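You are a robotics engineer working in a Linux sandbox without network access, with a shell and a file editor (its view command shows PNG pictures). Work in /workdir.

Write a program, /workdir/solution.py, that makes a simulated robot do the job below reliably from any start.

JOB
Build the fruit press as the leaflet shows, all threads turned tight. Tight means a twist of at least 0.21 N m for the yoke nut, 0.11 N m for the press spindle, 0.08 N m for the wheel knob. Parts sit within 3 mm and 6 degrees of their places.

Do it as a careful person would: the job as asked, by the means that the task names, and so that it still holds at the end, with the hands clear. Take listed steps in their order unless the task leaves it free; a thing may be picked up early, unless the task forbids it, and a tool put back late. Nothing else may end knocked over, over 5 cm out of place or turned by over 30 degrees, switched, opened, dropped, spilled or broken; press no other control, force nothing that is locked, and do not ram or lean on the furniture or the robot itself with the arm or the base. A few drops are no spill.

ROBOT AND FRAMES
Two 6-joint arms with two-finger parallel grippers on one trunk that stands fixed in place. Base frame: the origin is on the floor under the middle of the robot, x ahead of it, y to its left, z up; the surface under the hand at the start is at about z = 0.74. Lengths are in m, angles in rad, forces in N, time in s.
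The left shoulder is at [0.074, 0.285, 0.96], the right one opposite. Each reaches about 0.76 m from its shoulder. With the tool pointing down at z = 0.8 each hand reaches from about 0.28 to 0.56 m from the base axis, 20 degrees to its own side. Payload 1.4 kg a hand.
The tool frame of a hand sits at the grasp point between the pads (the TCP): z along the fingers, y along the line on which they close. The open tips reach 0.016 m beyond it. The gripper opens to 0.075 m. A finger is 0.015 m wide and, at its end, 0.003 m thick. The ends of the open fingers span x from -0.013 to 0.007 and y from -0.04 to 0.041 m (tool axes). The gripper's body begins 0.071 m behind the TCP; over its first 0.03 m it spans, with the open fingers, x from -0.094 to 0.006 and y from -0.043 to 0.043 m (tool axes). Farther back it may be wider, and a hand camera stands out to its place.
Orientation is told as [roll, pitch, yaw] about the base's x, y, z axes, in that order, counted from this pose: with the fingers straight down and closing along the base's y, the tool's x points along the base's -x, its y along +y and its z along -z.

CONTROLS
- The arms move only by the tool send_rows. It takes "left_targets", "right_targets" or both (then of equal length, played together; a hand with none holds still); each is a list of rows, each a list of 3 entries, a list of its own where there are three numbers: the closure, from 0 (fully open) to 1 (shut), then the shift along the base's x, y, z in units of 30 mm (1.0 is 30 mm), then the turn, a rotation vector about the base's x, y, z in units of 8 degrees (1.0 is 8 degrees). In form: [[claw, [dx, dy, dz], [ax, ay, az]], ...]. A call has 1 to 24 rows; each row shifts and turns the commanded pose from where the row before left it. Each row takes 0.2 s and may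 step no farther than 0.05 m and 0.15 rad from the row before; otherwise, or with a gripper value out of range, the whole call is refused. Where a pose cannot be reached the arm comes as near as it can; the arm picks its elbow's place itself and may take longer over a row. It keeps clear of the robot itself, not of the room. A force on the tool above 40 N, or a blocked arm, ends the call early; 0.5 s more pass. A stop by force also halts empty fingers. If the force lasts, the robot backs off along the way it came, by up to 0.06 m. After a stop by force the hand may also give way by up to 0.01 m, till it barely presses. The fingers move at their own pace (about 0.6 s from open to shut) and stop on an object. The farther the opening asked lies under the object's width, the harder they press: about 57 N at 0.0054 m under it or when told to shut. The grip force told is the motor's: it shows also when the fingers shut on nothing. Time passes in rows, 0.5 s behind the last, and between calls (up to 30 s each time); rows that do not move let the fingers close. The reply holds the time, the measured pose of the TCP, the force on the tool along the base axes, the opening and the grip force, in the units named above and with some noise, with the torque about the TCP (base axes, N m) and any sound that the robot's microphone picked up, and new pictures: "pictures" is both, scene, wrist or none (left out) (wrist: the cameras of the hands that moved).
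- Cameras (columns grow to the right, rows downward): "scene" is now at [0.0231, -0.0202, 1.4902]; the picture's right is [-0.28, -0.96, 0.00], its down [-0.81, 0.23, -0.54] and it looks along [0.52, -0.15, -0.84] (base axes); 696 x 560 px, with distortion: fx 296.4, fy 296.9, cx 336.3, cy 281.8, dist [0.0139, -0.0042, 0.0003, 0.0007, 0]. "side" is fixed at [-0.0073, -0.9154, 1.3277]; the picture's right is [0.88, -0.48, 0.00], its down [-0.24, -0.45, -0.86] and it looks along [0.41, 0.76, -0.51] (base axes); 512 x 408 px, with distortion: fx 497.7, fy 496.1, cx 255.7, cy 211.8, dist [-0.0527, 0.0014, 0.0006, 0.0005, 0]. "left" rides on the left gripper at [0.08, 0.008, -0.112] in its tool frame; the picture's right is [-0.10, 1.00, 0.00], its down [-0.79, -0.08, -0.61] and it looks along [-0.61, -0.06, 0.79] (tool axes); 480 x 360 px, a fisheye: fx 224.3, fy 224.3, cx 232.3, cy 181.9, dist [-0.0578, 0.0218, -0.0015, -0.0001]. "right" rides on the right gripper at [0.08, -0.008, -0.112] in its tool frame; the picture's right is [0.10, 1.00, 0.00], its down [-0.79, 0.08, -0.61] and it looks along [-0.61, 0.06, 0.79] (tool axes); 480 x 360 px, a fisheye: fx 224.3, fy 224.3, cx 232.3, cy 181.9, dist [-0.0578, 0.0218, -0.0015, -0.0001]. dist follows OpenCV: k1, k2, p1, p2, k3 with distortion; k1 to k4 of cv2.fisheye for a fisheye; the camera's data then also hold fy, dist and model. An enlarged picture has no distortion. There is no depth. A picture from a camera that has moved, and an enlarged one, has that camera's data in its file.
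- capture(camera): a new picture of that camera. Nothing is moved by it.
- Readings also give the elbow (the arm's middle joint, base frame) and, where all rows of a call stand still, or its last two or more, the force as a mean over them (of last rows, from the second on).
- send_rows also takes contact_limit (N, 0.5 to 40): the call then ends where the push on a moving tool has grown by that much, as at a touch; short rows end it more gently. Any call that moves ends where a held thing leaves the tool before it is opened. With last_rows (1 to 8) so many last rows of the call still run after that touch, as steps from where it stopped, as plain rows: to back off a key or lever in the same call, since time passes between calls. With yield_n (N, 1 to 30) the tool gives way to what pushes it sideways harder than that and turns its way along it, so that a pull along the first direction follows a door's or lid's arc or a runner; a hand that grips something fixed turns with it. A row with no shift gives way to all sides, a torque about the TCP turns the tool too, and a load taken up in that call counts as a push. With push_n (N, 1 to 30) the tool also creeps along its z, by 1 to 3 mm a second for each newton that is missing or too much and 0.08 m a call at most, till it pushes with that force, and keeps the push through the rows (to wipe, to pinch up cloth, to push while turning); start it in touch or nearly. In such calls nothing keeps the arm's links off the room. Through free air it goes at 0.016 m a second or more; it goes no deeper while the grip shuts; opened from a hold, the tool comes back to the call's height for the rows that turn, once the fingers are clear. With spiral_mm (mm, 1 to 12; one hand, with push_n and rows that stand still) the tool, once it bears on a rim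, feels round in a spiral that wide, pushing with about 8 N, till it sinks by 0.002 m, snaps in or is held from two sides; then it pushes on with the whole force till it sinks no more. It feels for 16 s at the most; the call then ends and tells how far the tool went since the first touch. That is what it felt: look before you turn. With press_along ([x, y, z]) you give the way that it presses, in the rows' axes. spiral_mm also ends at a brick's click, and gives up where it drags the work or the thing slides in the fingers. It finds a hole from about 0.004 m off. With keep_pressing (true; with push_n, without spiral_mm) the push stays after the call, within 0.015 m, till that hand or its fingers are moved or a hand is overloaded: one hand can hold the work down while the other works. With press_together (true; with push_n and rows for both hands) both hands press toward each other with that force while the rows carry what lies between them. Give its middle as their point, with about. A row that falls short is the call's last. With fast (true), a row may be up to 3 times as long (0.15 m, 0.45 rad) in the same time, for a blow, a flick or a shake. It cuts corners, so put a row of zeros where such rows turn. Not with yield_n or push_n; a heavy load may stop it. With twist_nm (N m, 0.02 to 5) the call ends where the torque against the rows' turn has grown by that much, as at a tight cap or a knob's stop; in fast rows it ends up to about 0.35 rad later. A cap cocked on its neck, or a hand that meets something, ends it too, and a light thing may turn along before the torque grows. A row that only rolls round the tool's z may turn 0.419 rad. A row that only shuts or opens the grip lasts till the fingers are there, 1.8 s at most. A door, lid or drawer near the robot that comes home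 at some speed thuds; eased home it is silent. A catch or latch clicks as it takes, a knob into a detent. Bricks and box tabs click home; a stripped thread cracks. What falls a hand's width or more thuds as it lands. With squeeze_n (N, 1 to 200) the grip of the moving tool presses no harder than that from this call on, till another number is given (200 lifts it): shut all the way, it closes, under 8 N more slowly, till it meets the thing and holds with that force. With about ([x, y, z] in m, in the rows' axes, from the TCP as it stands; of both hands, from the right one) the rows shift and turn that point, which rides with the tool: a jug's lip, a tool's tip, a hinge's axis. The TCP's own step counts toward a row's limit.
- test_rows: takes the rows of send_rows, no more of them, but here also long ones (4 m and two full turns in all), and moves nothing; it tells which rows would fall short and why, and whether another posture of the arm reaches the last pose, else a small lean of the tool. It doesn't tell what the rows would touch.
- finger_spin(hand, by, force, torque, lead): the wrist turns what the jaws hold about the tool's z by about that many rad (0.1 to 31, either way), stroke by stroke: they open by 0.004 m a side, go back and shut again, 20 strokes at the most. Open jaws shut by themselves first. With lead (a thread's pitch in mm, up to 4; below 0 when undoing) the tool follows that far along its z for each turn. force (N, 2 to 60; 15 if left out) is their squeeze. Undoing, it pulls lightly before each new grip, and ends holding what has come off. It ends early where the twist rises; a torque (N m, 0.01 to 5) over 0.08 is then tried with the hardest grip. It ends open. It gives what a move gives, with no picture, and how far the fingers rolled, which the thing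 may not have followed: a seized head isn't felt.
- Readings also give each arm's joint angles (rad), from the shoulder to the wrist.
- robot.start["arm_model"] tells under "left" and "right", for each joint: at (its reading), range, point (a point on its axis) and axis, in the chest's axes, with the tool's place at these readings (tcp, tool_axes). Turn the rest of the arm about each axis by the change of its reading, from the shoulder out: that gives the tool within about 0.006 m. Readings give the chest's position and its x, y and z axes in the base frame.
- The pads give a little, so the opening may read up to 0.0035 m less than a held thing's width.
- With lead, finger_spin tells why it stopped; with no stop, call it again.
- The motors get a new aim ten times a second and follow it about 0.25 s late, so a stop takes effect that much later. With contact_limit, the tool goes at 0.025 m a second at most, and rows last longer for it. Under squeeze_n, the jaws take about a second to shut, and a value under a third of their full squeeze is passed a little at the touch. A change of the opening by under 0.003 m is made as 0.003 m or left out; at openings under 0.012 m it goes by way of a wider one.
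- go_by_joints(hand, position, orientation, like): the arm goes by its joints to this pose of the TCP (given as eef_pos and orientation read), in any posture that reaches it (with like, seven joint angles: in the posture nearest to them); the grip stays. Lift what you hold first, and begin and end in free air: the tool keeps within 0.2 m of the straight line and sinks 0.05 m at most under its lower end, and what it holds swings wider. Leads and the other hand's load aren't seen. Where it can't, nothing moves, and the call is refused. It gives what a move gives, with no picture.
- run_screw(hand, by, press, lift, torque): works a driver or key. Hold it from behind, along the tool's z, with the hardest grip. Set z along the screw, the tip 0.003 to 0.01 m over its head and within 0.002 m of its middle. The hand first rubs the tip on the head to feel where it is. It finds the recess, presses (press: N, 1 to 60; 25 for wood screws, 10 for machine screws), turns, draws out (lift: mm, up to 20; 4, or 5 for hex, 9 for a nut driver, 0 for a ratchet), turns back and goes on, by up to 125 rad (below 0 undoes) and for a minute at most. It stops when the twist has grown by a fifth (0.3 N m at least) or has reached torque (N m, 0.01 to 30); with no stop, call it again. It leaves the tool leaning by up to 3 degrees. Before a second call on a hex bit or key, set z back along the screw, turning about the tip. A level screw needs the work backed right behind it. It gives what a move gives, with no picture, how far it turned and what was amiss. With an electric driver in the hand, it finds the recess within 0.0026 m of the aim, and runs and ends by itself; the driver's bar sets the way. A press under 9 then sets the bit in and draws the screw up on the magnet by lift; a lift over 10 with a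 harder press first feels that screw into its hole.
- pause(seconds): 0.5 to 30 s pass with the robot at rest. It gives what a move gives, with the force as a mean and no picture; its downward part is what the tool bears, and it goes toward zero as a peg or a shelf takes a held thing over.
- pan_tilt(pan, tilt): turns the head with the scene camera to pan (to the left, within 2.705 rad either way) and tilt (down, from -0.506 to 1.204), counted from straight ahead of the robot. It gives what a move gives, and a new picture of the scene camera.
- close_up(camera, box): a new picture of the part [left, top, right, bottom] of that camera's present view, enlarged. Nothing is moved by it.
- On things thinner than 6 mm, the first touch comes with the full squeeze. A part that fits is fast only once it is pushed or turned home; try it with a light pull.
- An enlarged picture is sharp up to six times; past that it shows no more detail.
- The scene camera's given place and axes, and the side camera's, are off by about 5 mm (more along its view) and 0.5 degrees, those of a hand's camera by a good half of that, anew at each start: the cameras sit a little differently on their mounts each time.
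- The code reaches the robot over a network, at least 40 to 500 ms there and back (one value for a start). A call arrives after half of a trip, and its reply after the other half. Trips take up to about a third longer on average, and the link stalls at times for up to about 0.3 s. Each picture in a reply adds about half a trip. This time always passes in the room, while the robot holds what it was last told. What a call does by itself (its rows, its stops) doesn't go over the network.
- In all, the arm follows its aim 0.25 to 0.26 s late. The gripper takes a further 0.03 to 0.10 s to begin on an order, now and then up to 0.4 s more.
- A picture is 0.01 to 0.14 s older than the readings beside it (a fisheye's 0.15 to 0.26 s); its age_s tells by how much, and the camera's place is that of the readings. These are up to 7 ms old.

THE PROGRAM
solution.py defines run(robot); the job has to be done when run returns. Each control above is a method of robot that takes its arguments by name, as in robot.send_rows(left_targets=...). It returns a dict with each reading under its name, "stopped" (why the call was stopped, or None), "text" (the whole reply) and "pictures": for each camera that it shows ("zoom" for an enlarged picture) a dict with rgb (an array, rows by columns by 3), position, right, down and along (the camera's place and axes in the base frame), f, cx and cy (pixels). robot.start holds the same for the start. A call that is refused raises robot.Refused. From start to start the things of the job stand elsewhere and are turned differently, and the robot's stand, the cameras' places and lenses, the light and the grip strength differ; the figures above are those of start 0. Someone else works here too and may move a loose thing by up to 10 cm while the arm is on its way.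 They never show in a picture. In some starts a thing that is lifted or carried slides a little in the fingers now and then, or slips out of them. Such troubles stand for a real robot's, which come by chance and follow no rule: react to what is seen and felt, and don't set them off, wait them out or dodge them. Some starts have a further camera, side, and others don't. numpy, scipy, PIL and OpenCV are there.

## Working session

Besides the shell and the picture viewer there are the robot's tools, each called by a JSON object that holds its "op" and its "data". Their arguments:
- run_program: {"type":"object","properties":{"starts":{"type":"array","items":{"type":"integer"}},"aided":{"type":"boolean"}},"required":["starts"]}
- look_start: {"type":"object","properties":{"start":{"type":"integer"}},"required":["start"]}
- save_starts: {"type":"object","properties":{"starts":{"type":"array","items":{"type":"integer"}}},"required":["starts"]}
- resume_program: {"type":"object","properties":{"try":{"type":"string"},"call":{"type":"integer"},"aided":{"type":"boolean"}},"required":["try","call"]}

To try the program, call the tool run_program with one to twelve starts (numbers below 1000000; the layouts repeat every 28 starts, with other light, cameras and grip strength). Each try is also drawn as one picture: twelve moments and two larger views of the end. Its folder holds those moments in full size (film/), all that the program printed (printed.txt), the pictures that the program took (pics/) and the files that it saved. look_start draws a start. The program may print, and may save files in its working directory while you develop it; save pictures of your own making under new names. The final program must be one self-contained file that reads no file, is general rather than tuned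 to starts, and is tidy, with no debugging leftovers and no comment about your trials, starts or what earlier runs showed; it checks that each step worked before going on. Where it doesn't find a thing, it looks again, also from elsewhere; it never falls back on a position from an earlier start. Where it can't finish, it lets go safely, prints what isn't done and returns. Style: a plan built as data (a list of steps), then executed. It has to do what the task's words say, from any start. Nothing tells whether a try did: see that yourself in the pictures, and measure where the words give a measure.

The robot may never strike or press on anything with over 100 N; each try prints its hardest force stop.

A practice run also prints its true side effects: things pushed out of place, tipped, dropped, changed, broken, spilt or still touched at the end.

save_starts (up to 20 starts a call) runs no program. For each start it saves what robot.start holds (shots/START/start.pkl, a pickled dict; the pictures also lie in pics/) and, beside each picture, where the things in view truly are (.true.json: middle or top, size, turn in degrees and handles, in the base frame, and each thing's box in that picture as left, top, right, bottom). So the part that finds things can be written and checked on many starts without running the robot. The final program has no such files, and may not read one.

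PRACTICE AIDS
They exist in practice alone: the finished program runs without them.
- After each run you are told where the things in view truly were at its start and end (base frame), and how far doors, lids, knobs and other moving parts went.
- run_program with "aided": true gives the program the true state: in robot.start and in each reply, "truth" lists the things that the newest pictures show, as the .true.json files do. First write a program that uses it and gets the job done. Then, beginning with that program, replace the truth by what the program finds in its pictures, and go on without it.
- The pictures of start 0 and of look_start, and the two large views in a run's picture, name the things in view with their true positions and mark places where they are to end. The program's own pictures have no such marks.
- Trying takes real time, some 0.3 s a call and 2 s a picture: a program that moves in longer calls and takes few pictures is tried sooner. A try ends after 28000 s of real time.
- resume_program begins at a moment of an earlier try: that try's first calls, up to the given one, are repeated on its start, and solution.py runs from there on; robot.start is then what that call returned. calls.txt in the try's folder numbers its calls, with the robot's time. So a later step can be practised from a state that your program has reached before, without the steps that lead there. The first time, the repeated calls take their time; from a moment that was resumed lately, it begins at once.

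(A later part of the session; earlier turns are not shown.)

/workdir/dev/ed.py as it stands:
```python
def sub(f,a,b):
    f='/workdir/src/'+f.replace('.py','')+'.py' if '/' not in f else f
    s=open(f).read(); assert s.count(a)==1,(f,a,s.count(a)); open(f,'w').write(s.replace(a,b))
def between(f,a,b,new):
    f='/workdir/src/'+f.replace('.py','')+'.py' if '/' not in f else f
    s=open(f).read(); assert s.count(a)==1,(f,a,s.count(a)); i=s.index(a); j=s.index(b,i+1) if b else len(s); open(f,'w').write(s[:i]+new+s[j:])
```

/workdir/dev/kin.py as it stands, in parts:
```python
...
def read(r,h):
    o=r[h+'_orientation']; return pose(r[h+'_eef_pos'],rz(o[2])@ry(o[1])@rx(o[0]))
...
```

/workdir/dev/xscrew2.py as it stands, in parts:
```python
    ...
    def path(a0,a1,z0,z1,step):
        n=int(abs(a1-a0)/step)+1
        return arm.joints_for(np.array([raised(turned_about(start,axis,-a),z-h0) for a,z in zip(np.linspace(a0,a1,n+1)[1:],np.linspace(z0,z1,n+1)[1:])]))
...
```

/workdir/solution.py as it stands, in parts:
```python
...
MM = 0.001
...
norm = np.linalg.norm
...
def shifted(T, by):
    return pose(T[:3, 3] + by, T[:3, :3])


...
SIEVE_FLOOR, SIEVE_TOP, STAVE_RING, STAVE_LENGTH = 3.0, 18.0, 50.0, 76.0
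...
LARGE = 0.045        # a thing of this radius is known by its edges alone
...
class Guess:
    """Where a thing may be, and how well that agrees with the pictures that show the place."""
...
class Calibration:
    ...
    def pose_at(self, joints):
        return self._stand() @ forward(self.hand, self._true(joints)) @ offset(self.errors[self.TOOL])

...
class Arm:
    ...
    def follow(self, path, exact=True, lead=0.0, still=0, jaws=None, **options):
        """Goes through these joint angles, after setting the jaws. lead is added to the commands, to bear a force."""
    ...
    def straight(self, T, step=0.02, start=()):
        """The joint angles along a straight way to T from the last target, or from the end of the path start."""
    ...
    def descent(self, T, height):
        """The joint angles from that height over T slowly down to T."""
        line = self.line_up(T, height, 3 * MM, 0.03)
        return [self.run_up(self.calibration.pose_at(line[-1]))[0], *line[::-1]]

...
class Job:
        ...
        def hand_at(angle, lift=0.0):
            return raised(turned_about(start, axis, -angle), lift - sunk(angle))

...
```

```bash
cd /workdir; cat src/h_arm.py src/g_head.py
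```

```text
# ---------------------------------------------------------------- the hand

PAD = np.array([0.5, 0, -10]) * MM      # the middle of the pads
WIDEST = 75 * MM
FINGER_SECTIONS = ((-16, 4, 2.8), (0, 17, 5), (12, 29, 8), (30, 47, 14), (41, 64, 17), (50, 95, 21),
                   (70, 95, 26))        # z, back edge, thickness
FINGER_OUTLINE = np.array([(35, 0, 28), (25.1, 0, 14), (17.8, 0, 2), (9.2, 0, -8), (4, 0, -13.6), (-7, 0, -13.6),
                           (-7, 2.7, -13.6), (-7, 3.7, -8), (-7, 5, -1), (-7, 6.2, 6), (-7, 7.7, 14), (-7, 11.9, 24)])


def finger_shape(side):
    return Shape([hull([(x, side * y, z) for z, back, thickness in pair for x in (-7, back) for y in (0, thickness)])
                  for pair in zip(FINGER_SECTIONS, FINGER_SECTIONS[1:])])


FINGERS = {side: finger_shape(side) for side in (-1, 1)}
FINGER_TIPS = {side: Shape(FINGERS[side].solids[:1]).cloud(2.5 * MM) for side in (-1, 1)}
FINGER_BACKS = {side: Shape(FINGERS[side].solids[1:]).cloud(6 * MM) for side in (-1, 1)}
PALM = Shape([prism(rectangle(100, 86), 70, 101, place=at(44), show=''), prism(30, 101, 190, place=at(44), show='')])
CAMERA = Shape([prism(rectangle(34, 44), 108, 140, place=at(-86)), prism(rectangle(84, 20), 112, 130, place=at(-28))])
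PALM_CLOUD = np.vstack([PALM.cloud(9 * MM), CAMERA.cloud(7 * MM)])


@functools.lru_cache(maxsize=64)
def hand_clouds(opening):
    """Points on the fingertips, and on the rest of the hand."""
    tips, backs = (np.vstack([cloud[side] + [0, side * opening / 2, 0] for side in cloud])
                   for cloud in (FINGER_TIPS, FINGER_BACKS))
    return tips, np.vstack([backs, PALM_CLOUD])


def clears_robot(hand, joints, opening):
    """Whether the robot will let the hand go there; it goes by the motors to keep it off its body and the upper arm."""
    T, (_, shoulder, elbow, *_), _ = chain(hand, joints)
    points = apply(T, np.vstack(hand_clouds(opening))[::3])
    along = ((points - shoulder) @ (elbow - shoulder) / UPPER_ARM ** 2).clip(0, 1)
    return (norm(points - shoulder - np.outer(along, elbow - shoulder), axis=1).min() > 0.055
            and all(solid.depth(points).max() < -margin * MM for solid, margin in zip(ROBOT.shape.solids, (5, 18, 18))))


# ---------------------------------------------------------------- an arm

class Calibration:
    """Where a hand truly is at given motor angles: a Kalman filter on the arm's errors, fed by the hand's camera."""
    OFFSET, PLAY, SCALE, DRIFT, STAND, TOOL = (slice(6 * k, 6 * k + 6) for k in range(6))
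    MIDDLE, PIVOT = np.array([0, 0.3, 1.5, 1.2, 0, 0]), pose((0.45, -0.1, TABLE_Z))
    WANDER = np.array([2, 2.5, 3, 4, 4, 4]) * 1e-3

    def __init__(self, hand):
        self.hand, self.last, self.looks = hand, self.MIDDLE, 0
        self.errors = np.zeros(36)
        self.errors[self.PLAY] = np.array([-2, -0.5, -2, -2, -2, -2]) * 1e-3
        self.covariance = np.diag(np.r_[np.array([1.2, 1.2, 1.5, 2.5, 2.5, 2.5]) * DEG, [0.003] * 6, [0.008] * 6,
                                        self.WANDER, doubt((6, 6, 1.5), (0.1, 0.1, 0.5)), doubt(1, 0.3)] ** 2)

    def _stand(self):
        return self.PIVOT @ offset(self.errors[self.STAND]) @ inv(self.PIVOT)

    def _true(self, joints):
        e = self.errors
        return joints + e[self.OFFSET] + e[self.DRIFT] + e[self.SCALE] * (joints - self.MIDDLE)

    def pose_at(self, joints):
        return self._stand() @ forward(self.hand, self._true(joints)) @ offset(self.errors[self.TOOL])

    def joints_for(self, T):
        true = inverse(self.hand, inv(self._stand()) @ T @ inv(offset(self.errors[self.TOOL])))
        return true - (self._true(true) - true) / (1 + self.errors[self.SCALE])

    def freedom(self, motors, sides):
        """Readies the filter for a picture; gives how far the hand may be from where it is thought to be."""
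        kept = np.ones(36)
        kept[self.DRIFT] = 0.9 * np.exp(-norm(motors - self.last) / 0.6)
        self.errors, self.covariance, self.last = self.errors * kept, self.covariance * np.outer(kept, kept), motors
        self.covariance[self.DRIFT, self.DRIFT] += np.diag(self.WANDER ** 2 * (1 - kept[self.DRIFT] ** 2))
        joints = motors + self.errors[self.PLAY] * sides
        T = self.pose_at(joints)
        J = np.kron(np.eye(2), T[:3, :3].T) @ jacobian(self.hand, self._true(joints))
        self._rates = np.hstack([J, J * sides, J * (joints - self.MIDDLE), J, adjoint(inv(T) @ self.PIVOT), np.eye(6)])
        return Freedom(T, np.linalg.cholesky(self._rates @ self.covariance @ self._rates.T
                                             + np.diag(doubt(0.1, 0.03) ** 2)))

    def learn(self, sides, free, amounts, covariance):
        """Takes in the fit of the freedom that was given out last."""
        gain = self.covariance @ self._rates.T @ inv(free.spread).T
        seen = free.motion(amounts) @ free.pivot
        for _ in range(2):
            miss = twist_of(inv(self.pose_at(self.last + self.errors[self.PLAY] * sides)) @ seen)
            self.errors = self.errors + gain @ np.linalg.solve(free.spread, miss)
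        self.covariance = self.covariance - gain @ (np.eye(6) - covariance) @ gain.T
        self.looks += 1


class Blocked(Failed):
    """A move ended early."""


class FellShort(Blocked):
    """The arm could not follow the way that it was told."""


class Arm:
    """Moves one arm. Friction and play make each joint trail its command on the side it last moved from."""
    FRICTION = np.array([5, 15, 12, 9, 7, 7]) * 1e-3        # rad
    STIFFNESS = np.array([80, 80, 80, 10, 10, 10])          # N m / rad
    BACK_OFF = np.array([6, 8, 8, 10, 10, 10]) * 1e-3       # rad

    def __init__(self, robot, hand):
        self.robot, self.hand, self.calibration = robot, hand, Calibration(hand)
        self.sides, self.closure, self.parked, self.mount_known = np.zeros(6), 0.0, False, False
        self.held = self.held_width = None      # the thing in the hand, and its width between the pads
        self.hold = self.first_hold = None      # its pose in the hand: as last seen, and as it was taken
        self.take(robot.start)
        self.target = self.farthest = self.joints
        self.aim = self.unladen_aim = forward(hand, self.motors)        # the command, with and without a load's sag
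        self.lens = View(robot.start['pictures'][hand])
        self.mount = self.told_mount = inv(self.aim) @ self.lens.pose
        self.way_out = None                     # the joint angles from which it last came down

    def take(self, reply):
        roll, pitch, yaw = reply[f'{self.hand}_orientation']
        self.motors = inverse(self.hand, pose(reply[f'{self.hand}_eef_pos'], rz(yaw) @ ry(pitch) @ rx(roll)))
        self.opening = reply[f'{self.hand}_width']
        self.force, self.moment = (np.array(reply[f'{self.hand}_{name}']) for name in ('force', 'moment'))
        return reply

    @property
    def play(self):
        return self.calibration.errors[Calibration.PLAY]

    @property
    def joints(self):
        return self.motors + self.play * self.sides

    @property
    def pose(self):
        return self.calibration.pose_at(self.joints)

    @property
    def emptied(self):
        """Whether the thing that it held has slipped out."""
        return self.held is not None and self.opening < self.held_width - 4.5 * MM

    def joints_for(self, T):
        return self.calibration.joints_for(T)

    def _rows(self, command, fast):
        """The rows from the present aim to the pose at these motor angles."""
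        goal = forward(self.hand, within_reach(command, 0.08))
        shift, turn = goal[:3, 3] - self.aim[:3, 3], rlog(goal[:3, :3] @ self.aim[:3, :3].T)
        count = int(max(norm(shift) / 0.0495, norm(turn) / 0.149) / (3 if fast else 1)) + 1
        self.aim, self.unladen_aim = goal, pose(self.unladen_aim[:3, 3] + shift, rexp(turn) @ self.unladen_aim[:3, :3])
        return [[self.closure, (shift / count / 0.03).tolist(), (turn / count / (8 * DEG)).tolist()]] * count

    def _command(self, joints, lead=0.0):
        return joints + (self.FRICTION - self.play) * self.sides + lead

    def lead_for(self, joints, force):
        """How far the commands have to lead these joint angles for the hand to push with that force."""
        return jacobian(self.hand, joints)[:3].T @ force / self.STIFFNESS

    def _send(self, rows, lead=0.0, **options):
        for first in range(0, len(rows), 24):
            reply = self.take(self.robot.send_rows(**{f'{self.hand}_targets': rows[first:first + 24]}, **options))
            if reply['stopped'] or 'out of reach' in reply['text']:
                goal = self.calibration.pose_at(self.target)
                self.resume(1.0, 0.0 if reply['stopped'] else lead)
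                self.unladen_aim = self.aim
                if reply['stopped']:
                    self.take(self.robot.pause(seconds=1))
                    raise Blocked(f"the {self.hand} arm {reply['stopped']}")
                if self.miss(goal) > 0.015 or np.any(lead):
                    raise FellShort(f'the {self.hand} arm falls short')
                return

    def resume(self, share, lead=0.0):
        """After a move through free air: takes the place where the arm came to rest as that of its command."""
        self.aim = blend(self.aim, forward(self.hand, self._command(self.joints, lead)), share)
        self.target = self.farthest = self.joints
        if not self.held:
            self.unladen_aim = self.aim

    def relax(self):
        """Stays in place, but neither pushes nor bears a load any longer."""
        self.aim, self.target, self.farthest = self.unladen_aim, self.joints, self.joints
        self.follow([self.joints])

    def _rest(self):
        return [self.closure, [0, 0, 0], [0, 0, 0]]

    def follow(self, path, exact=True, lead=0.0, still=0, jaws=None, **options):
        """Goes through these joint angles, after setting the jaws. lead is added to the commands, to bear a force."""
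        rows, self.parked = [], False
        if jaws is not None:
            self.set_opening(jaws)
            rows.append(self._rest())
        for joints in path:
            sides = np.where((joints - self.farthest) * self.sides < -0.002, -self.sides, self.sides)
            sides = np.where(sides == 0, np.sign(joints - self.target), sides)
            self.farthest = np.where((joints - self.farthest) * sides > 0, joints, self.farthest)
            turned, self.sides = (sides != self.sides).any(), sides
            if turned and exact:
                rows += self._rows(self._command(self.target, lead), options.get('fast'))
            rows += self._rows(self._command(joints, lead), options.get('fast'))
            self.target = joints
        self._send(rows + [self._rest()] * still, lead=lead, **options)

    def straight(self, T, step=0.02, start=()):
        """The joint angles along a straight way to T from the last target, or from the end of the path start."""
        start = self.calibration.pose_at([self.target, *start][-1])
        twist = twist_of(inv(start) @ T)
        count = int(max(norm(twist[:3]) / step, norm(twist[3:]) / 0.1)) + 1
        path = self.joints_for(np.array([blend(start, T, (k + 1) / count) for k in range(count)]))
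        if joint_room(path[-1]) < -0.05:
            raise Failed(f'the {self.hand} arm does not reach that far')
        return list(path[joint_room(path) >= -0.05])

    def line_up(self, T, height, step, beyond=0.0):
        """The joint angles from T straight up by that height, or till the arm is that far beyond its reach."""
        heights = np.linspace(0, height, int(np.ceil(height / step - 1e-6)) + 1)
        line = self.joints_for(np.array([raised(T, z) for z in heights]))
        return [line[0], *within_reach(line[1:1 + np.argmax(np.r_[joint_room(line[1:]), -9] < -beyond)])]

    def lift(self, height, step=8 * MM):
        self.follow(self.line_up(self.calibration.pose_at(self.target), max(height, 0), step, 0.2)[1:], still=1)

    def back_out(self):
        """Goes back up to where it came down from."""
        top, self.way_out = self.way_out, None
        self.lift(self.calibration.pose_at(top)[2, 3] - self.pose[2, 3])
        self.follow(np.linspace(self.target, top, 8)[1:], exact=False)

    def run_up(self, T):
        """The last two steps to T, such that each joint arrives the way it will go on when the hand is lowered."""
        joints = self.joints_for(T)
        onward = self.joints_for(raised(T, -0.01)) - joints
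        sides = np.where(np.abs(onward) > 0.002, np.sign(onward), [1, 1, 1, -1, -1, 1])
        return [joints - sides * self.BACK_OFF, joints]

    def miss(self, T):
        """How far the pads, and what they hold, are from where they would be with the hand at T."""
        points = np.vstack([PAD, apply(self.hold, self.held.kind.shape.skin[::9])]) if self.held else PAD[None]
        return norm(apply(self.pose, points) - apply(T, points), axis=1).max()

    def arrive(self, path, T):
        """Goes along the path and on to T, which is in free air."""
        self.follow([*path, *self.run_up(T)], exact=False, still=1)
        self.resume(0.4 if self.miss(T) < 2.5 * MM else 0.8)

    def descent(self, T, height):
        """The joint angles from that height over T slowly down to T."""
        line = self.line_up(T, height, 3 * MM, 0.03)
        return [self.run_up(self.calibration.pose_at(line[-1]))[0], *line[::-1]]

    def come_down(self, T, height=12 * MM):
        """Goes to that height over T, and from there down to T."""
        descent = self.descent(T, height)
        top, now = self.calibration.pose_at(descent[1]), self.calibration.pose_at(self.target)
        below = top[2, 3] - now[2, 3]
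        way = self.line_up(now, below, max(6 * MM, below / 4), 0.03)[1:] if below > 4 * MM else []
        self.follow([*way, *self.straight(top, start=way[-1:])[:-1], *descent], still=1)

    def settle(self, T, tolerance, tries=2):
        """Brings the hand to T, which is in free air, till it is within the tolerance."""
        for _ in range(tries):
            if self.miss(T) > tolerance:
                self.come_down(T)
                self.resume(0.3 if self.miss(T) < 2.5 * MM else 0.7)

    def set_opening(self, opening):
        """Takes effect with the next move."""
        self.closure = float(np.clip(1 - opening / WIDEST, 0, 1))

    def jaws(self, opening):
        self.set_opening(opening)
        self._send([self._rest()])

    def cloud(self, opening=None):
        """Points all over the hand and what it holds."""
        held = [apply(self.hold, self.held.kind.shape.skin)] if self.held else []
        return np.vstack([*hand_clouds(opening or self.opening), *held])

    def screens(self):
        """The hand itself, which hides a part of its camera's view."""
        T = self.pose
        return [Item(PALM, T, rides=True)] + [Item(FINGERS[side], T @ pose((0, side * self.opening / 2, 0)), rides=True)
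                                              for side in FINGERS]

    def picture(self, points, half):
        """A picture of the hand's camera: the whole, or an enlarged one of that many px around these points."""
        if points is None:
            view = View(self.robot.capture(camera=self.hand)['pictures'][self.hand])
        else:
            self.lens.pose = self.pose @ self.mount
            pixels, room = self.lens.project(points), np.array([165, 150]) - half
            middle = np.clip((pixels.min(0) + pixels.max(0)) / 2, self.lens.centre - room, self.lens.centre + room)
            box = np.r_[middle - half, middle + half].tolist()
            view = View(self.robot.close_up(camera=self.hand, box=box)['pictures']['zoom'])
        self.motors = inverse(self.hand, view.pose @ inv(self.told_mount))
        view.pose = self.pose @ self.mount
        return view

    def find_fingers(self):
        """Measures how the camera sits on the hand, by the outline of the fingers."""
        self.jaws(0.07)
        view = self.picture(np.array([apply(self.pose, (0, side * 0.04, 0)) for side in FINGERS]), 80)
        outlines = [Item(Shape([wire((FINGER_OUTLINE + [0, self.opening / MM / 2, 0]) * [1, side, 1])]), self.pose)
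                    for side in FINGERS]
        camera = freedom(view.pose, (2, 2, 3), 0.2)
        fit = Fit(view, outlines, camera).search()
        if min(item.match for item in outlines) > 0.55:
            self.mount, self.mount_known = inv(self.pose) @ fit.moved(camera) @ view.pose, True


# ---------------------------------------------------------------- the head camera

class Head:
    """Surveys the table. The arms have to be out of the way."""
    TILE = np.array([232, 187])      # px of the whole picture that one enlarged picture covers

    def __init__(self, robot, world):
        self.robot, self.world = robot, world
        self.error, self.doubt = np.eye(4), doubt(5, 0.5)

    def _view(self, picture):
        view = View(picture)
        view.pose = view.pose @ self.error
        return view

    def whole(self):
        return self._view(self.robot.capture(camera='scene')['pictures']['scene'])

    def enlarged(self, whole, points):
        """An enlarged picture that holds all these points."""
        pixels = whole.project(points)
        low, high = np.maximum(pixels.min(0) - 8, 0), np.minimum(pixels.max(0) + 8, whole.size)
        counts = np.ceil((high - low) / (self.TILE - 4)).astype(int)
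        first = np.clip((low + high - counts * (self.TILE - 4)) / 2, 0, None)
        corners = [np.minimum(first + np.array(index) * (self.TILE - 4), whole.size - self.TILE)
                   for index in np.ndindex(*counts)]
        return self._view(stitched([self.robot.close_up(camera='scene', box=np.r_[corner, corner + self.TILE].tolist())
                                    ['pictures']['zoom'] for corner in corners]))

    def align(self, view, wanted=()):
        """Fits the camera and the known things to a picture."""
        camera = Freedom(view.pose, np.diag(self.doubt))
        fit = self.world.fit(view, camera, wanted)
        if fit:
            aligned = fit.moved(camera) @ view.pose
            self.error, view.pose, self.doubt = self.error @ inv(view.pose) @ aligned, aligned, doubt(4, 0.4)

    def table_view(self, whole):
        table = self.world.table
        near = np.min([norm(table[:, :2] - SHOULDER[hand][:2], axis=1) for hand in HANDS], 0) < 0.76
        return self.enlarged(whole, table[near & (np.abs(table[:, 1]) < 0.7)])

    def survey(self):
        """Finds the table and the things on it."""
        whole = self.whole()
        self.world.read_room(whole)
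        view = self.table_view(whole)
        for _ in range(2):
            self.world.find_missing([view])
            self.align(view)
        whole.pose = view.pose
        self.world.read_room(whole)

    def check(self, suspects):
        """Looks at the table anew. Gives the picture, and the things that it does not show where they were."""
        world, view = self.world, self.table_view(self.whole())
        loose = [thing for thing in world.located() if thing.support in (None, world.rack)]
        for thing in loose:
            thing.loosen(1)
        self.align(view, [*loose, *suspects])
        gone = [thing for thing in loose if thing.absent] + [thing for thing in suspects if not thing.shown]
        return view, {next(link for link in thing.stack if link in gone) for thing in gone}
```

```bash
cd /workdir; sed -n 925,975p solution.py; grep -n ": '[A-Z]" solution.py; for n in 419 1256 2378 2455; do sed -n "$((n-2)),$((n+2))p" solution.py; echo --; done
```

```text
LEAST_DOUBT = doubt(0.25, 0.15)
ON_TABLE, FALLEN = doubt((2.5, 2.5, 0), (0, 0, 2)), doubt(4, 5)
ROBOT = Item(Shape([prism(rectangle(250, 870), 740, 862, place=at(40), show='')]
                   + [prism(50, 862, 1000, place=at(60, side), show='') for side in (-300, 300)]), np.eye(4))
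MAST = Shape([prism(100, 862, 1450)])


@dataclass(eq=False)
class Thing:
    name: str
    kind: Kind
    support: 'Thing' = None     # what it rests on; None for the table
    local: np.ndarray = None    # its pose there; None while it is held or not found
    slack: np.ndarray = None    # how freely it lies there
    doubt: np.ndarray = None    # how far its pose may be off
    sighting: Item = None       # how it fitted the last picture
    tight: bool = False
    bound: 'Place' = None       # where it was last taken to
    trace: np.ndarray = None    # the point near which it last got lost
    sought: tuple = ()          # the points near which it was sought in vain
    astray: bool = False        # whether no hand has set it down since

    @property
    def shown(self):
        return self.sighting is not None and self.sighting.fits

    @property
    def absent(self):
        item = self.sighting
        return item is not None and item.seen >= 12 and (item.match < 0.35 or item.weakest < 0.22)

    @property
    def pose(self):
        return self.support.pose @ self.local if self.support else self.local

    @property
    def stack(self):
        """From what lies on the table up to the thing itself."""
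        return (self.support.stack if self.support else []) + [self]

    @property
    def located(self):
        return all(thing.local is not None for thing in self.stack)

    @property
    def middle(self):
        return apply(self.pose, self.kind.shape.centre)

    def put(self, T, support, slack):
        self.support, self.local = support, inv(support.pose) @ T if support else T
        self.slack = self.doubt = slack
936:    support: 'Thing' = None     # what it rests on; None for the table
942:    bound: 'Place' = None       # where it was last taken to
    side = np.array([[45.6, 12.4], [54.4, 12.4]])
    wedge = np.vstack([side, (side * [1, -1] @ rz(np.pi / 5)[:2, :2].T)[::-1]])
    walls = ((57.4, 55.9, SIEVE_TOP, 'tbsT'), (55.9, 54.4, 16.4, 'T'), (45.6, 44.1, 16.4, 'tb'), (44.1, 42.6, SIEVE_TOP, 'tTBS'))
    return Shape([prism(60.4, 0, SIEVE_FLOOR, show='t')]
                 + [prism(polygon(10, outer), SIEVE_FLOOR, top, polygon(10, inner), show=show)
--
            strayed = 0 if thing.trace is None else max(0, norm(T[:2, 3] - thing.trace[:2]) - 0.15)
            score = match + 0.4 * share - 0.5 * strayed - 0.06 * bool(doubts[2])
            return Guess(T, rest, doubts, list(items), match, score) if share > 0.3 or shape.radius > LARGE and match > 0.7 else None

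        def in_all(guess):
--
                if norm(off) < 0.8 * MM:
                    return
                arm.follow(arm.straight(shifted(arm.calibration.pose_at(arm.target), -off * min(0.8, 2 * MM / norm(off)))), still=1)

        top = gates[0][0] + self.HOVER
--
                path = arc(angle - back, 0.41, 6 * MM)
                angle, behind = angle - back, behind + back
                arm.follow([*path[:-1], *arm.descent(hand_at(angle), 6 * MM)], exact=False, jaws=grasp.opening, fast=True, still=1)
                arm.settle(hand_at(angle), 3 * MM)
        raise Failed(f'the {thing.name} does not get tight')
--
```

```bash
cd /workdir; sed -n 60,400p src/f_world.py
```

```text
        self.slack = self.doubt = slack

    def lose(self, trace):
        self.support, self.local, self.trace, self.sought, self.astray = None, None, trace, (), True

    def forget_turn(self):
        self.doubt = np.r_[self.doubt[:5], 45 * DEG * bool(self.kind.looks)]

    def loosen(self, share):
        self.doubt = np.maximum(self.doubt, share * self.slack)

    def freedom(self):
        doubts = self.doubt.copy()
        upright = tilt_of(self.pose) < 20 * DEG
        if upright and (not self.kind.looks or doubts[5] > 20 * DEG):
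            doubts[5] = 0
        return Freedom(self.pose if upright else pose(self.middle), np.diag(doubts)[:, doubts > 0])


@dataclass
class Guess:
    """Where a thing may be, and how well that agrees with the pictures that show the place."""
    pose: np.ndarray
    rest: np.ndarray
    doubts: np.ndarray
    views: list
    match: float
    score: float


def spread_about(shape, T, doubts):
    return Freedom(pose(apply(T, shape.centre)), np.diag(doubts)[:, doubts > 0])


class Terrain:
    """The height of whatever stands on and around the table, as seen from straight above."""
    CORNER, CELLS, UNIT = np.array([-0.2, -0.95]), (1200, 1800), 0.25 * MM

    def __init__(self, floor, placed):
        self.heights, self.widened = floor.copy(), {}
        for shape, T in placed:
            for solid in shape.solids:
                corners = (apply(T, solid.skin)[:, :2] - self.CORNER) / MM
                low = np.maximum(corners.min(0).astype(int) - 1, 0)
                high = np.minimum(corners.max(0).astype(int) + 3, self.CELLS)
                x, y = np.meshgrid(*(self.CORNER[k] + np.arange(low[k], high[k]) * MM for k in (0, 1)), indexing='ij')
                patch = self.heights[low[0]:high[0], low[1]:high[1]]
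                patch[:] = np.maximum(patch, (solid.heights(T, x, y) - TABLE_Z) / self.UNIT)

    def above(self, points, margin):
        """How far the points lie above the highest thing within the margin (mm) around them."""
        cell = 1 if margin <= 8 else 3 if margin <= 20 else 6
        if margin not in self.widened:
            coarse = cv2.dilate(self.heights, np.ones((cell, cell)))[::cell, ::cell]
            across = 2 * int(round(margin / cell)) + 1
            self.widened[margin] = cv2.dilate(coarse, cv2.getStructuringElement(cv2.MORPH_ELLIPSE, (across, across)))
        heights = self.widened[margin]
        index = np.clip((points[..., :2] - self.CORNER) / (cell * MM) + 0.5, 0, np.array(heights.shape) - 1).astype(int)
        return points[..., 2] - TABLE_Z - heights[index[..., 0], index[..., 1]] * self.UNIT

    def clear(self, points, margin, below=None):
        return self.above(points, margin).min() > (margin if below is None else below) * MM


class World:
    """The things of the job, and the room around them."""

    def __init__(self):
        self.base, self.rack, self.holder = Thing('press base', BASE), Thing('rack', RACK), Thing('holder', HOLDER)
        self.staves = [Thing(f'stave {k + 1}', STAVE, self.rack, slot, doubt((0.5, 2, 0), (0.5, 1, 1)), np.zeros(6))
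                       for k, slot in enumerate(RACK_SLOTS)]
        self.spindle = Thing('spindle', SPINDLE, self.holder, at(z=HOLDER_FLOOR),
                             doubt((0.7, 0.7, 0.4), 2), doubt((0.3, 0.3, 0), (1, 1, 45)))
        self.sieve, self.hoop, self.block = Thing('sieve', SIEVE), Thing('hoop', HOOP), Thing('press block', BLOCK)
        self.cap, self.yoke, self.wheel = Thing('thrust cap', CAP), Thing('yoke', YOKE), Thing('hand wheel', WHEEL)
        self.nuts, self.knob = [Thing('first nut', NUT), Thing('second nut', NUT)], Thing('knob', KNOB)
        self.things = [self.base, self.rack, self.sieve, self.hoop, self.block, self.yoke, self.holder, self.wheel,
                       self.cap, *self.nuts, self.knob, self.spindle, *self.staves]
        self.floor = np.zeros(Terrain.CELLS, np.int16)
        self.table = self.spare = None

    def located(self, but=()):
        return [thing for thing in self.things if thing.located and not set(thing.stack) & set(but)]

    def missing(self):
        return [thing for thing in self.things if thing.local is None]

    def homes(self, thing):
        """The places that are made to keep a thing of this kind."""
        if thing.kind is STAVE:
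            return [Place(self.rack, slot, ((16 * MM, MM),)) for slot in RACK_SLOTS]
        return [Place(self.holder, at(z=HOLDER_FLOOR), ((26 * MM, 0.6 * MM),))] if thing.kind is SPINDLE else []

    def suspect_elsewhere(self, thing):
        """After a vain search for a lost thing: the next is where it was bound for, or far from where it was sought."""
        if thing.trace is not None:
            thing.sought += (thing.trace,)
            spots = [seat.entry[:3, 3] for seat in self.seats(thing) if seat is thing.bound]
            thing.trace = max(spots + [other.middle for other in self.located()],
                              key=lambda spot: min(0.15, *(norm((spot - trace)[:2]) for trace in thing.sought)))

    def seats(self, thing):
        """The places into which a thing may have dropped."""
        return [place for place in self.homes(thing) + [thing.bound] if place and place.support and place.support.located]

    def terrain(self, but=(), more=(), walls=True):
        return Terrain(self.floor * walls, [(thing.kind.shape, thing.pose) for thing in self.located(but)] + list(more))

    def buried(self, thing):
        """Whether a thing is lost, or has fallen and lies under another."""
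        return not thing.located or thing.astray and not self.terrain([thing]).clear(
            apply(thing.pose, thing.kind.shape.skin), 0, -12)

    def read_room(self, view):
        """Finds the table; what stands behind its last visible part counts as a wall."""
        cell = 5
        x, y = np.meshgrid(*(Terrain.CORNER[k] + np.arange(2, Terrain.CELLS[k], cell) * MM for k in (0, 1)),
                           indexing='ij')
        points, eye = np.c_[x.ravel(), y.ravel(), np.full(x.size, TABLE_Z + MM)], view.pose[:3, 3]
        pixels, palette = view.project(points), view.palette
        shows = ((palette.mask(['table']) > 0.25) & (palette.light > -0.9)).astype(np.uint8)
        columns, rows = np.clip(pixels, 0, view.size - 1).round().astype(int).T
        bare = cv2.morphologyEx(shows, cv2.MORPH_OPEN, np.ones((3, 3)))[rows, columns] & view.inside(pixels)
        bare &= ~hidden(points, eye, [ROBOT]) & (points[:, 0] > 0.1)
        covered = hidden(points, eye, [Item(thing.kind.shape, thing.pose) for thing in self.located()])
        covered = cv2.dilate(covered.reshape(x.shape).astype(np.uint8), np.ones((5, 5)))
        labels = cv2.connectedComponents(cv2.morphologyEx(bare.reshape(x.shape) | covered, cv2.MORPH_OPEN,
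                                                          np.ones((5, 5))), connectivity=4)[1].ravel()
        table = labels == np.bincount(labels[labels > 0]).argmax()
        away = norm(points[:, :2] - eye[:2], axis=1)
        sector = np.degrees(np.arctan2(points[:, 1] - eye[1], points[:, 0] - eye[0])).round().astype(int) % 360
        farthest = np.zeros(360)
        np.maximum.at(farthest, sector[table], away[table])
        beyond = (away > farthest[sector] + 0.005) & (farthest[sector] > 0)
        walls = np.kron(beyond.reshape(x.shape), np.ones((cell, cell))) * 0.6 / Terrain.UNIT
        self.floor = Terrain(walls.astype(np.int16), [(ROBOT.shape, ROBOT.pose), (MAST, ROBOT.pose)]).heights
        self.table = points[table] - UP * MM
        if self.located():
            planes = ConvexHull(np.vstack([apply(thing.pose, thing.kind.shape.skin[::5])[:, :2]
                                           for thing in self.located()])).equations
            table &= (points[:, :2] @ planes[:, :2].T + planes[:, 2]).max(1) < 0.05
            self.spare = cv2.distanceTransform(table.reshape(x.shape).astype(np.uint8), cv2.DIST_L2, 5) * cell * MM

    def room_around(self, points):
        """How much safe table there is around the points."""
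        index = np.clip((points[..., :2] - Terrain.CORNER) / (5 * MM), 0, np.array(self.spare.shape) - 1).astype(int)
        return self.spare[index[..., 0], index[..., 1]]

    def in_view(self, view, but=()):
        def shows(thing):
            toward = thing.middle - view.pose[:3, 3]
            return (toward @ view.pose[:3, 2] > -thing.kind.shape.radius
                    and view.inside(view.project(apply(thing.pose, thing.kind.shape.skin[::7]))).any())
        return [thing for thing in self.located(but) if shows(thing)]

    def screens(self, view, but=()):
        return [*(Item(thing.kind.shape, thing.pose) for thing in self.in_view(view, but)), *view.screens, ROBOT]

    def fit(self, view, camera, wanted=()):
        """Fits the camera and the things in view to a picture, and takes over what fitted well.

        The wanted things are searched for one by one if need be. Gives the fit, or None where nothing fitted."""
        things, screens = self.in_view(view), [*view.screens, ROBOT]
        for thing in self.things:
            thing.sighting = None
        if not things:
            return None
        free = {below: below.freedom() for thing in things for below in thing.stack}
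        items = {thing: Item(thing.kind.shape, thing.pose, tuple(free[below] for below in thing.stack))
                 for thing in things}

        def fit_of(some, after=None):
            others = [Item(thing.kind.shape, thing.pose) for thing in things if thing not in some]
            return Fit(view, [items[thing] for thing in some], camera, screens + others, after)

        def fitting():
            return [thing for thing in things if items[thing].fits]
        rigid = Fit(view, [Item(thing.kind.shape, thing.pose) for thing in things], camera, screens).search()
        fit = fit_of(things).start_from(rigid).refine((6, 3.5, 2))
        fit = fit_of(fitting()).start_from(fit).refine((3, 2)) if fitting() else None
        for thing in wanted:
            if thing in things and items[thing].seen >= 12 and thing not in fitting():
                alone = fit_of([thing], fit).search()
                fit = alone if thing in fitting() else fit
        moves = {}
        for thing, item in items.items():
            thing.sighting = item
        for thing in {below for thing in fitting() for below in thing.stack}:
            moves[thing] = inv(thing.pose) @ fit.moved(free[thing]) @ thing.pose
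        for thing, move in moves.items():
            left = np.sqrt(free[thing].spread ** 2 @ np.diag(fit.covariance)[fit.columns[free[thing]]])
            thing.local = thing.local @ move
            thing.doubt = np.where(left > 0, np.maximum(left, np.minimum(LEAST_DOUBT, thing.doubt)), thing.doubt)
        return fit

    def group(self, thing):
        """The shape and the colours of a thing with all that rests on it."""
        def relative(other):
            return np.eye(4) if other is thing else relative(other.support) @ other.local
        members = [other for other in self.things if thing in other.stack
                   and all(link.local is not None for link in other.stack[len(thing.stack):])]
        if len(members) == 1:
            return thing.kind.shape, thing.kind.colours, thing.kind.looks
        return (Shape([solid.moved(relative(other)) for other in members for solid in other.kind.shape.solids]),
                {colour for other in members for colour in other.kind.colours}, 1)

    @staticmethod
    def best_of(view, shape, poses, screens, doubts):
        """Fits a shape at each of the poses; gives the best item, with its fitted pose."""
        items = [Item(shape, T, (spread_about(shape, T, doubts),)) for T in poses]
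        for item in items:
            fit = Fit(view, [item], None, screens)
            item.pose = (fit.search(2, 2000) if shape.radius > 0.1 else fit.refine((6, 4, 2.5))).pose_of(item)
        return max(items, key=lambda item: item.match)

    def find_turn(self, thing, view):
        """Tries a thing at all its turns in a picture that shows it from near by."""
        poses, doubts = [thing.pose @ alias for alias in (at(), *thing.kind.aliases)], np.r_[thing.doubt[:5], 5 * DEG]
        item = self.best_of(view, thing.kind.shape, poses, self.screens(view, [thing]), doubts)
        if item.fits:
            thing.put(item.pose, thing.support, doubts)

    def find_side(self, thing, view):
        """Tries a thing both ways up in a picture that shows it from near by, and not edge on."""
        sight_line = apply(inv(thing.pose), view.pose[:3, 3])
        if abs(sight_line[2]) < 0.4 * norm(sight_line):
            return
        shape, screens, items = thing.kind.shape, self.screens(view, [thing]), []
        for T in (thing.pose, thing.pose @ pose(UP * shape.height, rx(np.pi))):
            items.append(Item(shape, T, (spread_about(shape, T, np.maximum(thing.slack, ON_TABLE)),)))
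            items[-1].pose = Fit(view, items[-1:], None, screens).search().pose_of(items[-1])
        same, other = (item.seen * (item.match - 0.3) for item in items)
        if items[1].fits and other > 1.1 * same:
            thing.put(items[1].pose, None, thing.slack)
            thing.sighting = items[1]

    def unexplained(self, view, colours):
        """A mask without the known things of these colours."""
        mask = np.ones(view.size[::-1], np.uint8)
        for thing in self.in_view(view):
            for solid in thing.kind.shape.solids if thing.kind.colours[0] in colours else ():
                pixels = view.project(apply(thing.pose, solid.skin))
                if solid.hole is None and view.inside(pixels).any():
                    cv2.fillConvexPoly(mask, cv2.convexHull(pixels.astype(np.int32)), 0)
        return mask

    def guesses(self, thing, view, mask, terrain):
        """Likely poses of a thing in a picture: each with how it rests there, and how far it may be off."""
        shape, _, looks = self.group(thing)
        places, level = ground_grid(0.008), doubt((3, 3, 0), (0, 0, 4))
        places = places[KDTree(self.table).query(places, distance_upper_bound=0.2)[0] < shape.radius + 0.02]
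        for colour in (mask, None) if shape.radius > LARGE else (mask,):
            for T in candidates(view, colour, shape, np.eye(4), looks, places[terrain.above(places, 6) > -MM]):
                yield T, np.eye(4), level
        if thing.trace is not None:
            for seat in self.seats(thing):
                yield seat.entry, np.eye(4), level
            places = places[norm(places[:, :2] - thing.trace[:2], axis=1) < 0.25]
            places = np.unique(np.vstack([places] + [places - np.outer(terrain.above(places, margin), UP)
                                                     for margin in (0, 8)]), axis=0)
            for R in (np.eye(3), *thing.kind.rests, *thing.kind.leans):
                for T in candidates(view, mask, shape, shape.lying(R), looks if abs(R[2, 2]) > 0.99 else 1, places, 6):
                    yield T, shape.lying(R), FALLEN

    def find(self, thing, views):
        """Looks for a thing in pictures of the same scene; true where it is found. One that fell has to show in two."""
        shape, colours, _ = self.group(thing)
        masks = {view: view.palette.mask(colours) * self.unexplained(view, colours) for view in views}
        screens, terrain = {view: self.screens(view) for view in views}, self.terrain(walls=False)

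        def rated(T, rest, doubts, items):
            whole = {view: Fit(view, [Item(shape, T)]).count() for view in items}
            items = {view: item for view, item in items.items() if item.seen > max(20, 0.4 * whole[view])}
            skin = apply(T, shape.skin)
            if not items or np.mean(terrain.above(skin, 0) > -2 * MM - doubts[2]) < 0.85 or terrain.clear(skin, 3, 8):
                return None
            share = np.mean([colour_share(view, masks[view], shape, T, rest, screens[view]) for view in items])
            match = np.mean([(item.match + (item.weakest if doubts is FALLEN else item.match)) / 2
                             for item in items.values()]) + 0.06 * min(len(items) - 1, 2)
            strayed = 0 if thing.trace is None else max(0, norm(T[:2, 3] - thing.trace[:2]) - 0.15)
            score = match + 0.4 * share - 0.5 * strayed - 0.06 * bool(doubts[2])
            return Guess(T, rest, doubts, list(items), match, score) if share > 0.3 or shape.radius > LARGE and match > 0.7 else None

        def in_all(guess):
            order = guess.views + [view for view in views if view not in guess.views]
            free, fit = spread_about(shape, guess.pose, guess.doubts), None
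            for view in order:
                item = Item(shape, guess.pose, (free,))
                fit = Fit(view, [item], freedom(view.pose, 0.7, 0.1), screens[view], fit).search(2, 2000)
            items = {view: Item(shape, fit.pose_of(item)) for view in order}
            for view in order:
                Fit(view, [items[view]], freedom(view.pose, 0.7, 0.1), screens[view]).refine((3, 2.5))
            return rated(fit.pose_of(item), guess.rest, guess.doubts, items)

        guesses = []
        for view in views[-2:]:
            for T, rest, doubts in self.guesses(thing, view, masks[view], terrain):
                item = self.best_of(view, shape, [T], screens[view], doubts)
                guesses.append(rated(item.pose, rest, doubts, {view: item}))
        guesses = sorted(filter(None, guesses), key=lambda guess: -guess.score)
        if len(views) > 1:
            guesses = sorted(filter(None, map(in_all, guesses[:16])), key=lambda guess: -guess.score)
        best = next((guess for guess in guesses if guess.doubts is not FALLEN or len(guess.views) > 1), None)
        if not best or best.score < guesses[0].score - 0.1:
            return False
        view = best.views[0]
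        if thing.kind.aliases:
            poses = [best.pose @ alias for alias in (at(), *thing.kind.aliases)]
            item = self.best_of(view, shape, poses, screens[view], best.doubts)
            best.pose, best.match = item.pose, max(item.match, best.match)
        if best.match >= LEAST_MATCH[thing.kind]:
            self.set_at(thing, best.pose, FALLEN if best.doubts is FALLEN else ON_TABLE)
        return thing.located

    def set_at(self, thing, T, slack):
        """Takes it that a thing lies at about T: in a place that is made for it or on the bare table, if that is near."""
        for seat in self.seats(thing):
            if norm(T[:3, 3] - seat.entry[:3, 3]) < 5 * MM and tilt_of(T) < 6 * DEG:
                turn = yaw_of(inv(seat.entry) @ T)
                turn -= 0 if seat.thread else wrap(turn, 2 * np.pi / thing.kind.folds)
                thing.put(seat.entry @ at(R=rz(turn)), seat.support, seat.slack)
                return
        shape = thing.kind.shape
        turns = [R @ fold[:3, :3] for R in (np.eye(3), *thing.kind.rests) for fold in around(thing.kind.looks or 72, at())]
        R = max(turns, key=lambda R: R[2] @ T[2, :3])
        level = shifted(shape.lying(rz(yaw_of(T[:3, :3] @ R.T)) @ R), np.r_[apply(T, shape.centre)[:2], TABLE_Z])
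        if slack is FALLEN and norm(apply(level, shape.skin) - apply(T, shape.skin), axis=1).max() < 5 * MM:
            T, slack = level, ON_TABLE
        thing.put(T, None, slack)
        thing.loosen(3 * (slack is ON_TABLE))

    def find_missing(self, views):
        in_vain = set()
        for thing in self.missing():
            if thing.kind not in in_vain and not self.find(thing, views):
                in_vain.add(thing.kind)
```

```bash
cd /workdir/dev; cat > e_.py <<'E'
from ed import *
sub('f_world',"    support: 'Thing' = None     # what it rests on; None for the table","    support: object = None      # the thing that it rests on; None for the table")
sub('f_world',"    bound: 'Place' = None       # where it was last taken to","    bound: object = None        # the place that it was last taken to")
sub('f_world',"            return Guess(T, rest, doubts, list(items), match, score) if share > 0.3 or shape.radius > LARGE and match > 0.7 else None",
"            likely = share > 0.3 or shape.radius > LARGE and match > 0.7\n            return Guess(T, rest, doubts, list(items), match, score) if likely else None")
sub('c_parts',"    walls = ((57.4, 55.9, SIEVE_TOP, 'tbsT'), (55.9, 54.4, 16.4, 'T'), (45.6, 44.1, 16.4, 'tb'), (44.1, 42.6, SIEVE_TOP, 'tTBS'))",
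"    walls = ((57.4, 55.9, SIEVE_TOP, 'tbsT'), (55.9, 54.4, 16.4, 'T'),\n             (45.6, 44.1, 16.4, 'tb'), (44.1, 42.6, SIEVE_TOP, 'tTBS'))")
sub('j_job',"                arm.follow(arm.straight(shifted(arm.calibration.pose_at(arm.target), -off * min(0.8, 2 * MM / norm(off)))), still=1)",
"                nudged = shifted(arm.calibration.pose_at(arm.target), -off * min(0.8, 2 * MM / norm(off)))\n                arm.follow(arm.straight(nudged), still=1)")
sub('j_job',"                arm.follow([*path[:-1], *arm.descent(hand_at(angle), 6 * MM)], exact=False, jaws=grasp.opening, fast=True, still=1)",
"                arm.follow([*path[:-1], *arm.descent(hand_at(angle), 6 * MM)],\n                           exact=False, jaws=grasp.opening, fast=True, still=1)")
E
python3 e_.py; cd /workdir; cat src/*.py > solution.py; diff -r /tmp/src_042 src | head -40; cd /tmp && python3 -c "
import importlib.util,sys,time
t=time.time()
s=importlib.util.spec_from_file_location('solution','/workdir/solution.py'); m=importlib.util.module_from_spec(s); s.loader.exec_module(m); print('ok without sys.modules entry',time.time()-t)
g={}; exec(compile(open('/workdir/solution.py').read(),'solution.py','exec'),g); print('ok exec',g['run'])
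g={'__name__':'xyz'}; exec(compile(open('/workdir/solution.py').read(),'solution.py','exec'),g); print('ok exec named')
import ast,builtins
tree=ast.parse(open('/workdir/solution.py').read())
bound={n.id for n in ast.walk(tree) if isinstance(n,ast.Name) and not isinstance(n.ctx,ast.Load)}|{a.arg for a in ast.walk(tree) if isinstance(a,ast.arg)}|{n.name for n in ast.walk(tree) if isinstance(n,(ast.FunctionDef,ast.ClassDef,ast.ExceptHandler))}
print({n.id for n in ast.walk(tree) if isinstance(n,ast.Name)}-bound-set(g)-set(dir(builtins)))
"; grep -n "#" /workdir/solution.py | grep -v -- "-----" | cut -c1-170 | sed 's/  */ /g' | head -70; cp /workdir/solution.py /tmp/final_v1.py
```

```text
diff -r /tmp/src_042/c_parts.py src/c_parts.py
40c40,41
<     walls = ((57.4, 55.9, SIEVE_TOP, 'tbsT'), (55.9, 54.4, 16.4, 'T'), (45.6, 44.1, 16.4, 'tb'), (44.1, 42.6, SIEVE_TOP, 'tTBS'))
---
>     walls = ((57.4, 55.9, SIEVE_TOP, 'tbsT'), (55.9, 54.4, 16.4, 'T'),
>              (45.6, 44.1, 16.4, 'tb'), (44.1, 42.6, SIEVE_TOP, 'tTBS'))
diff -r /tmp/src_042/f_world.py src/f_world.py
21c21
<     support: 'Thing' = None     # what it rests on; None for the table
---
>     support: object = None      # the thing that it rests on; None for the table
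27c27
<     bound: 'Place' = None       # where it was last taken to
---
>     bound: object = None        # the place that it was last taken to
341c341,342
<             return Guess(T, rest, doubts, list(items), match, score) if share > 0.3 or shape.radius > LARGE and match > 0.7 else None
---
>             likely = share > 0.3 or shape.radius > LARGE and match > 0.7
>             return Guess(T, rest, doubts, list(items), match, score) if likely else None
diff -r /tmp/src_042/j_job.py src/j_job.py
282c282,283
<                 arm.follow(arm.straight(shifted(arm.calibration.pose_at(arm.target), -off * min(0.8, 2 * MM / norm(off)))), still=1)
---
>                 nudged = shifted(arm.calibration.pose_at(arm.target), -off * min(0.8, 2 * MM / norm(off)))
>                 arm.follow(arm.straight(nudged), still=1)
359c360,361
<                 arm.follow([*path[:-1], *arm.descent(hand_at(angle), 6 * MM)], exact=False, jaws=grasp.opening, fast=True, still=1)
---
>                 arm.follow([*path[:-1], *arm.descent(hand_at(angle), 6 * MM)],
>                            exact=False, jaws=grasp.opening, fast=True, still=1)
ok without sys.modules entry 0.41231846809387207
ok exec <function run at 0x7f51fb8ffec0>
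ok exec named
set()
123:# Joints, alike for both arms: azimuth, shoulder, elbow, wrist pitch, wrist side tilt, roll.
131:BENDING = np.array([0, -0.5, 1, -0.5, 0, 0]) # how the elbow bends under a steady hand
236: edges: np.ndarray # rows of a point and a direction, on edges that show in pictures
237: skin: np.ndarray # points on its surface
238: barrel: tuple = None # ends and radius of a round side, whose outline depends on the view
391:# log(red / green) and log(blue / green), less the table's; how far they may stray; how pale they may get
469: looks: int # turns about z at which it looks the same; 0 where it is round
470: folds: int # turns about z at which it fits the hand and its place
472: aliases: tuple = () # poses in its own frame at which it looks much the same, though it is not
473: rests: tuple = () # how else than upright it may lie on the table
474: makeshifts: tuple = () # pinches that only do for bringing it to where it is taken anew
475: topples: bool = False # whether it stands badly on the bare table
476: leans: tuple = () # how it may lean on other things after a fall
514: NUT: 0.62, KNOB: 0.66, STAVE: 0.73, SPINDLE: 0.6} # share of edges that have to be in a picture
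534: self.screens, self._edge_maps = [], {} # screens: the parts of the hand in it
634: seen: int = 0 # edge points in view
635: match: float = 0.0 # share of them that lie on an edge of the picture
636: weakest: float = 0.0 # the same for the direction of edges that fits worst
654: SPACING = 3.0 # px between edge points
655: NOISE = 1.2 # px; allows for errors that neighbouring points share
925:LARGE = 0.045 # a thing of this radius is known by its edges alone
937: support: object = None # the thing that it rests on; None for the table
938: local: np.ndarray = None # its pose there; None while it is held or not found
939: slack: np.ndarray = None # how freely it lies there
940: doubt: np.ndarray = None # how far its pose may be off
941: sighting: Item = None # how it fitted the last picture
943: bound: object = None # the place that it was last taken to
944: trace: np.ndarray = None # the point near which it last got lost
945: sought: tuple = () # the points near which it was sought in vain
946: astray: bool = False # whether no hand has set it down since
1319: TILE = np.array([232, 187]) # px of the whole picture that one enlarged picture covers
1381:PAD = np.array([0.5, 0, -10]) * MM # the middle of the pads
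1384: (70, 95, 26)) # z, back edge, thickness
1482: FRICTION = np.array([5, 15, 12, 9, 7, 7]) * 1e-3 # rad
1483: STIFFNESS = np.array([80, 80, 80, 10, 10, 10]) # N m / rad
1484: BACK_OFF = np.array([6, 8, 8, 10, 10, 10]) * 1e-3 # rad
1489: self.held = self.held_width = None # the thing in the hand, and its width between the pads
1490: self.hold = self.first_hold = None # its pose in the hand: as last seen, and as it was taken
1493: self.aim = self.unladen_aim = forward(hand, self.motors) # the command, with and without a load's sag
1496: self.way_out = None # the joint angles from which it last came down
1697: torque: float # N m that count as tight
1698: travel: float # from where it starts to where it is tight
1705: support: Thing # None for the table
1706: local: np.ndarray # the pose there
1707: gates: tuple = () # where the thing enters something on its way down: height over the place, and play
1730: pose: np.ndarray # of the hand
1731: turn: float # of the pinch about the thing's z, a multiple of its fold
1732: width: float # of the thing between the pads
1733: opening: float # of the fingers on their way in and out
1734: gap: float # the room that they have then
1736: firm: bool # or a makeshift
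1762: TILTS = np.arange(-180, 180, 10) * DEG # of the hand on a thing, about the closing line
1763: GAPS = ((10 * MM, 0.0), (6 * MM, 0.4), (3.5 * MM, 1.5)) # and their costs
1764: TRAVEL_HEIGHTS = (0.11, 0.05) # of an empty hand, and of a load
1767: TUCKED, WELL_BENT = np.array([-0.15, 1.2, 1.35, 0.0]), 0.8 # the joints between azimuth and roll; the elbow
1771: self.whim, self.chance = 0.0, np.random.default_rng(0) # after a mishap, whim makes it try another way
1923: onward = [(grasps, 0.0) for grasps in gives.values()] # grasps at a stop, and the cost of the way on
2113: HOLD_DOUBTS = (doubt((1.5, 0.5, 0.3), (1, 2, 1)), doubt((1.5, 0.7, 3), (2, 6, 2))) # as taken; after a slide
2123: # ---- getting about
2152: # ---- looking
2178: ways = np.eye(6) # it shifts across the line of sight, along the closing line, and downward
2276: # ---- taking and putting
2422: angle = behind = 0.0 # how far the hand is turned, and how much farther the thing is
2493: # ---- the base
2532: # ---- the steps
2617: self.base_near |= mishaps[thing] > 3 # it will have to do where it stands
2635: places: list # each thing goes to one of these that is still free; with none, to within reach
```

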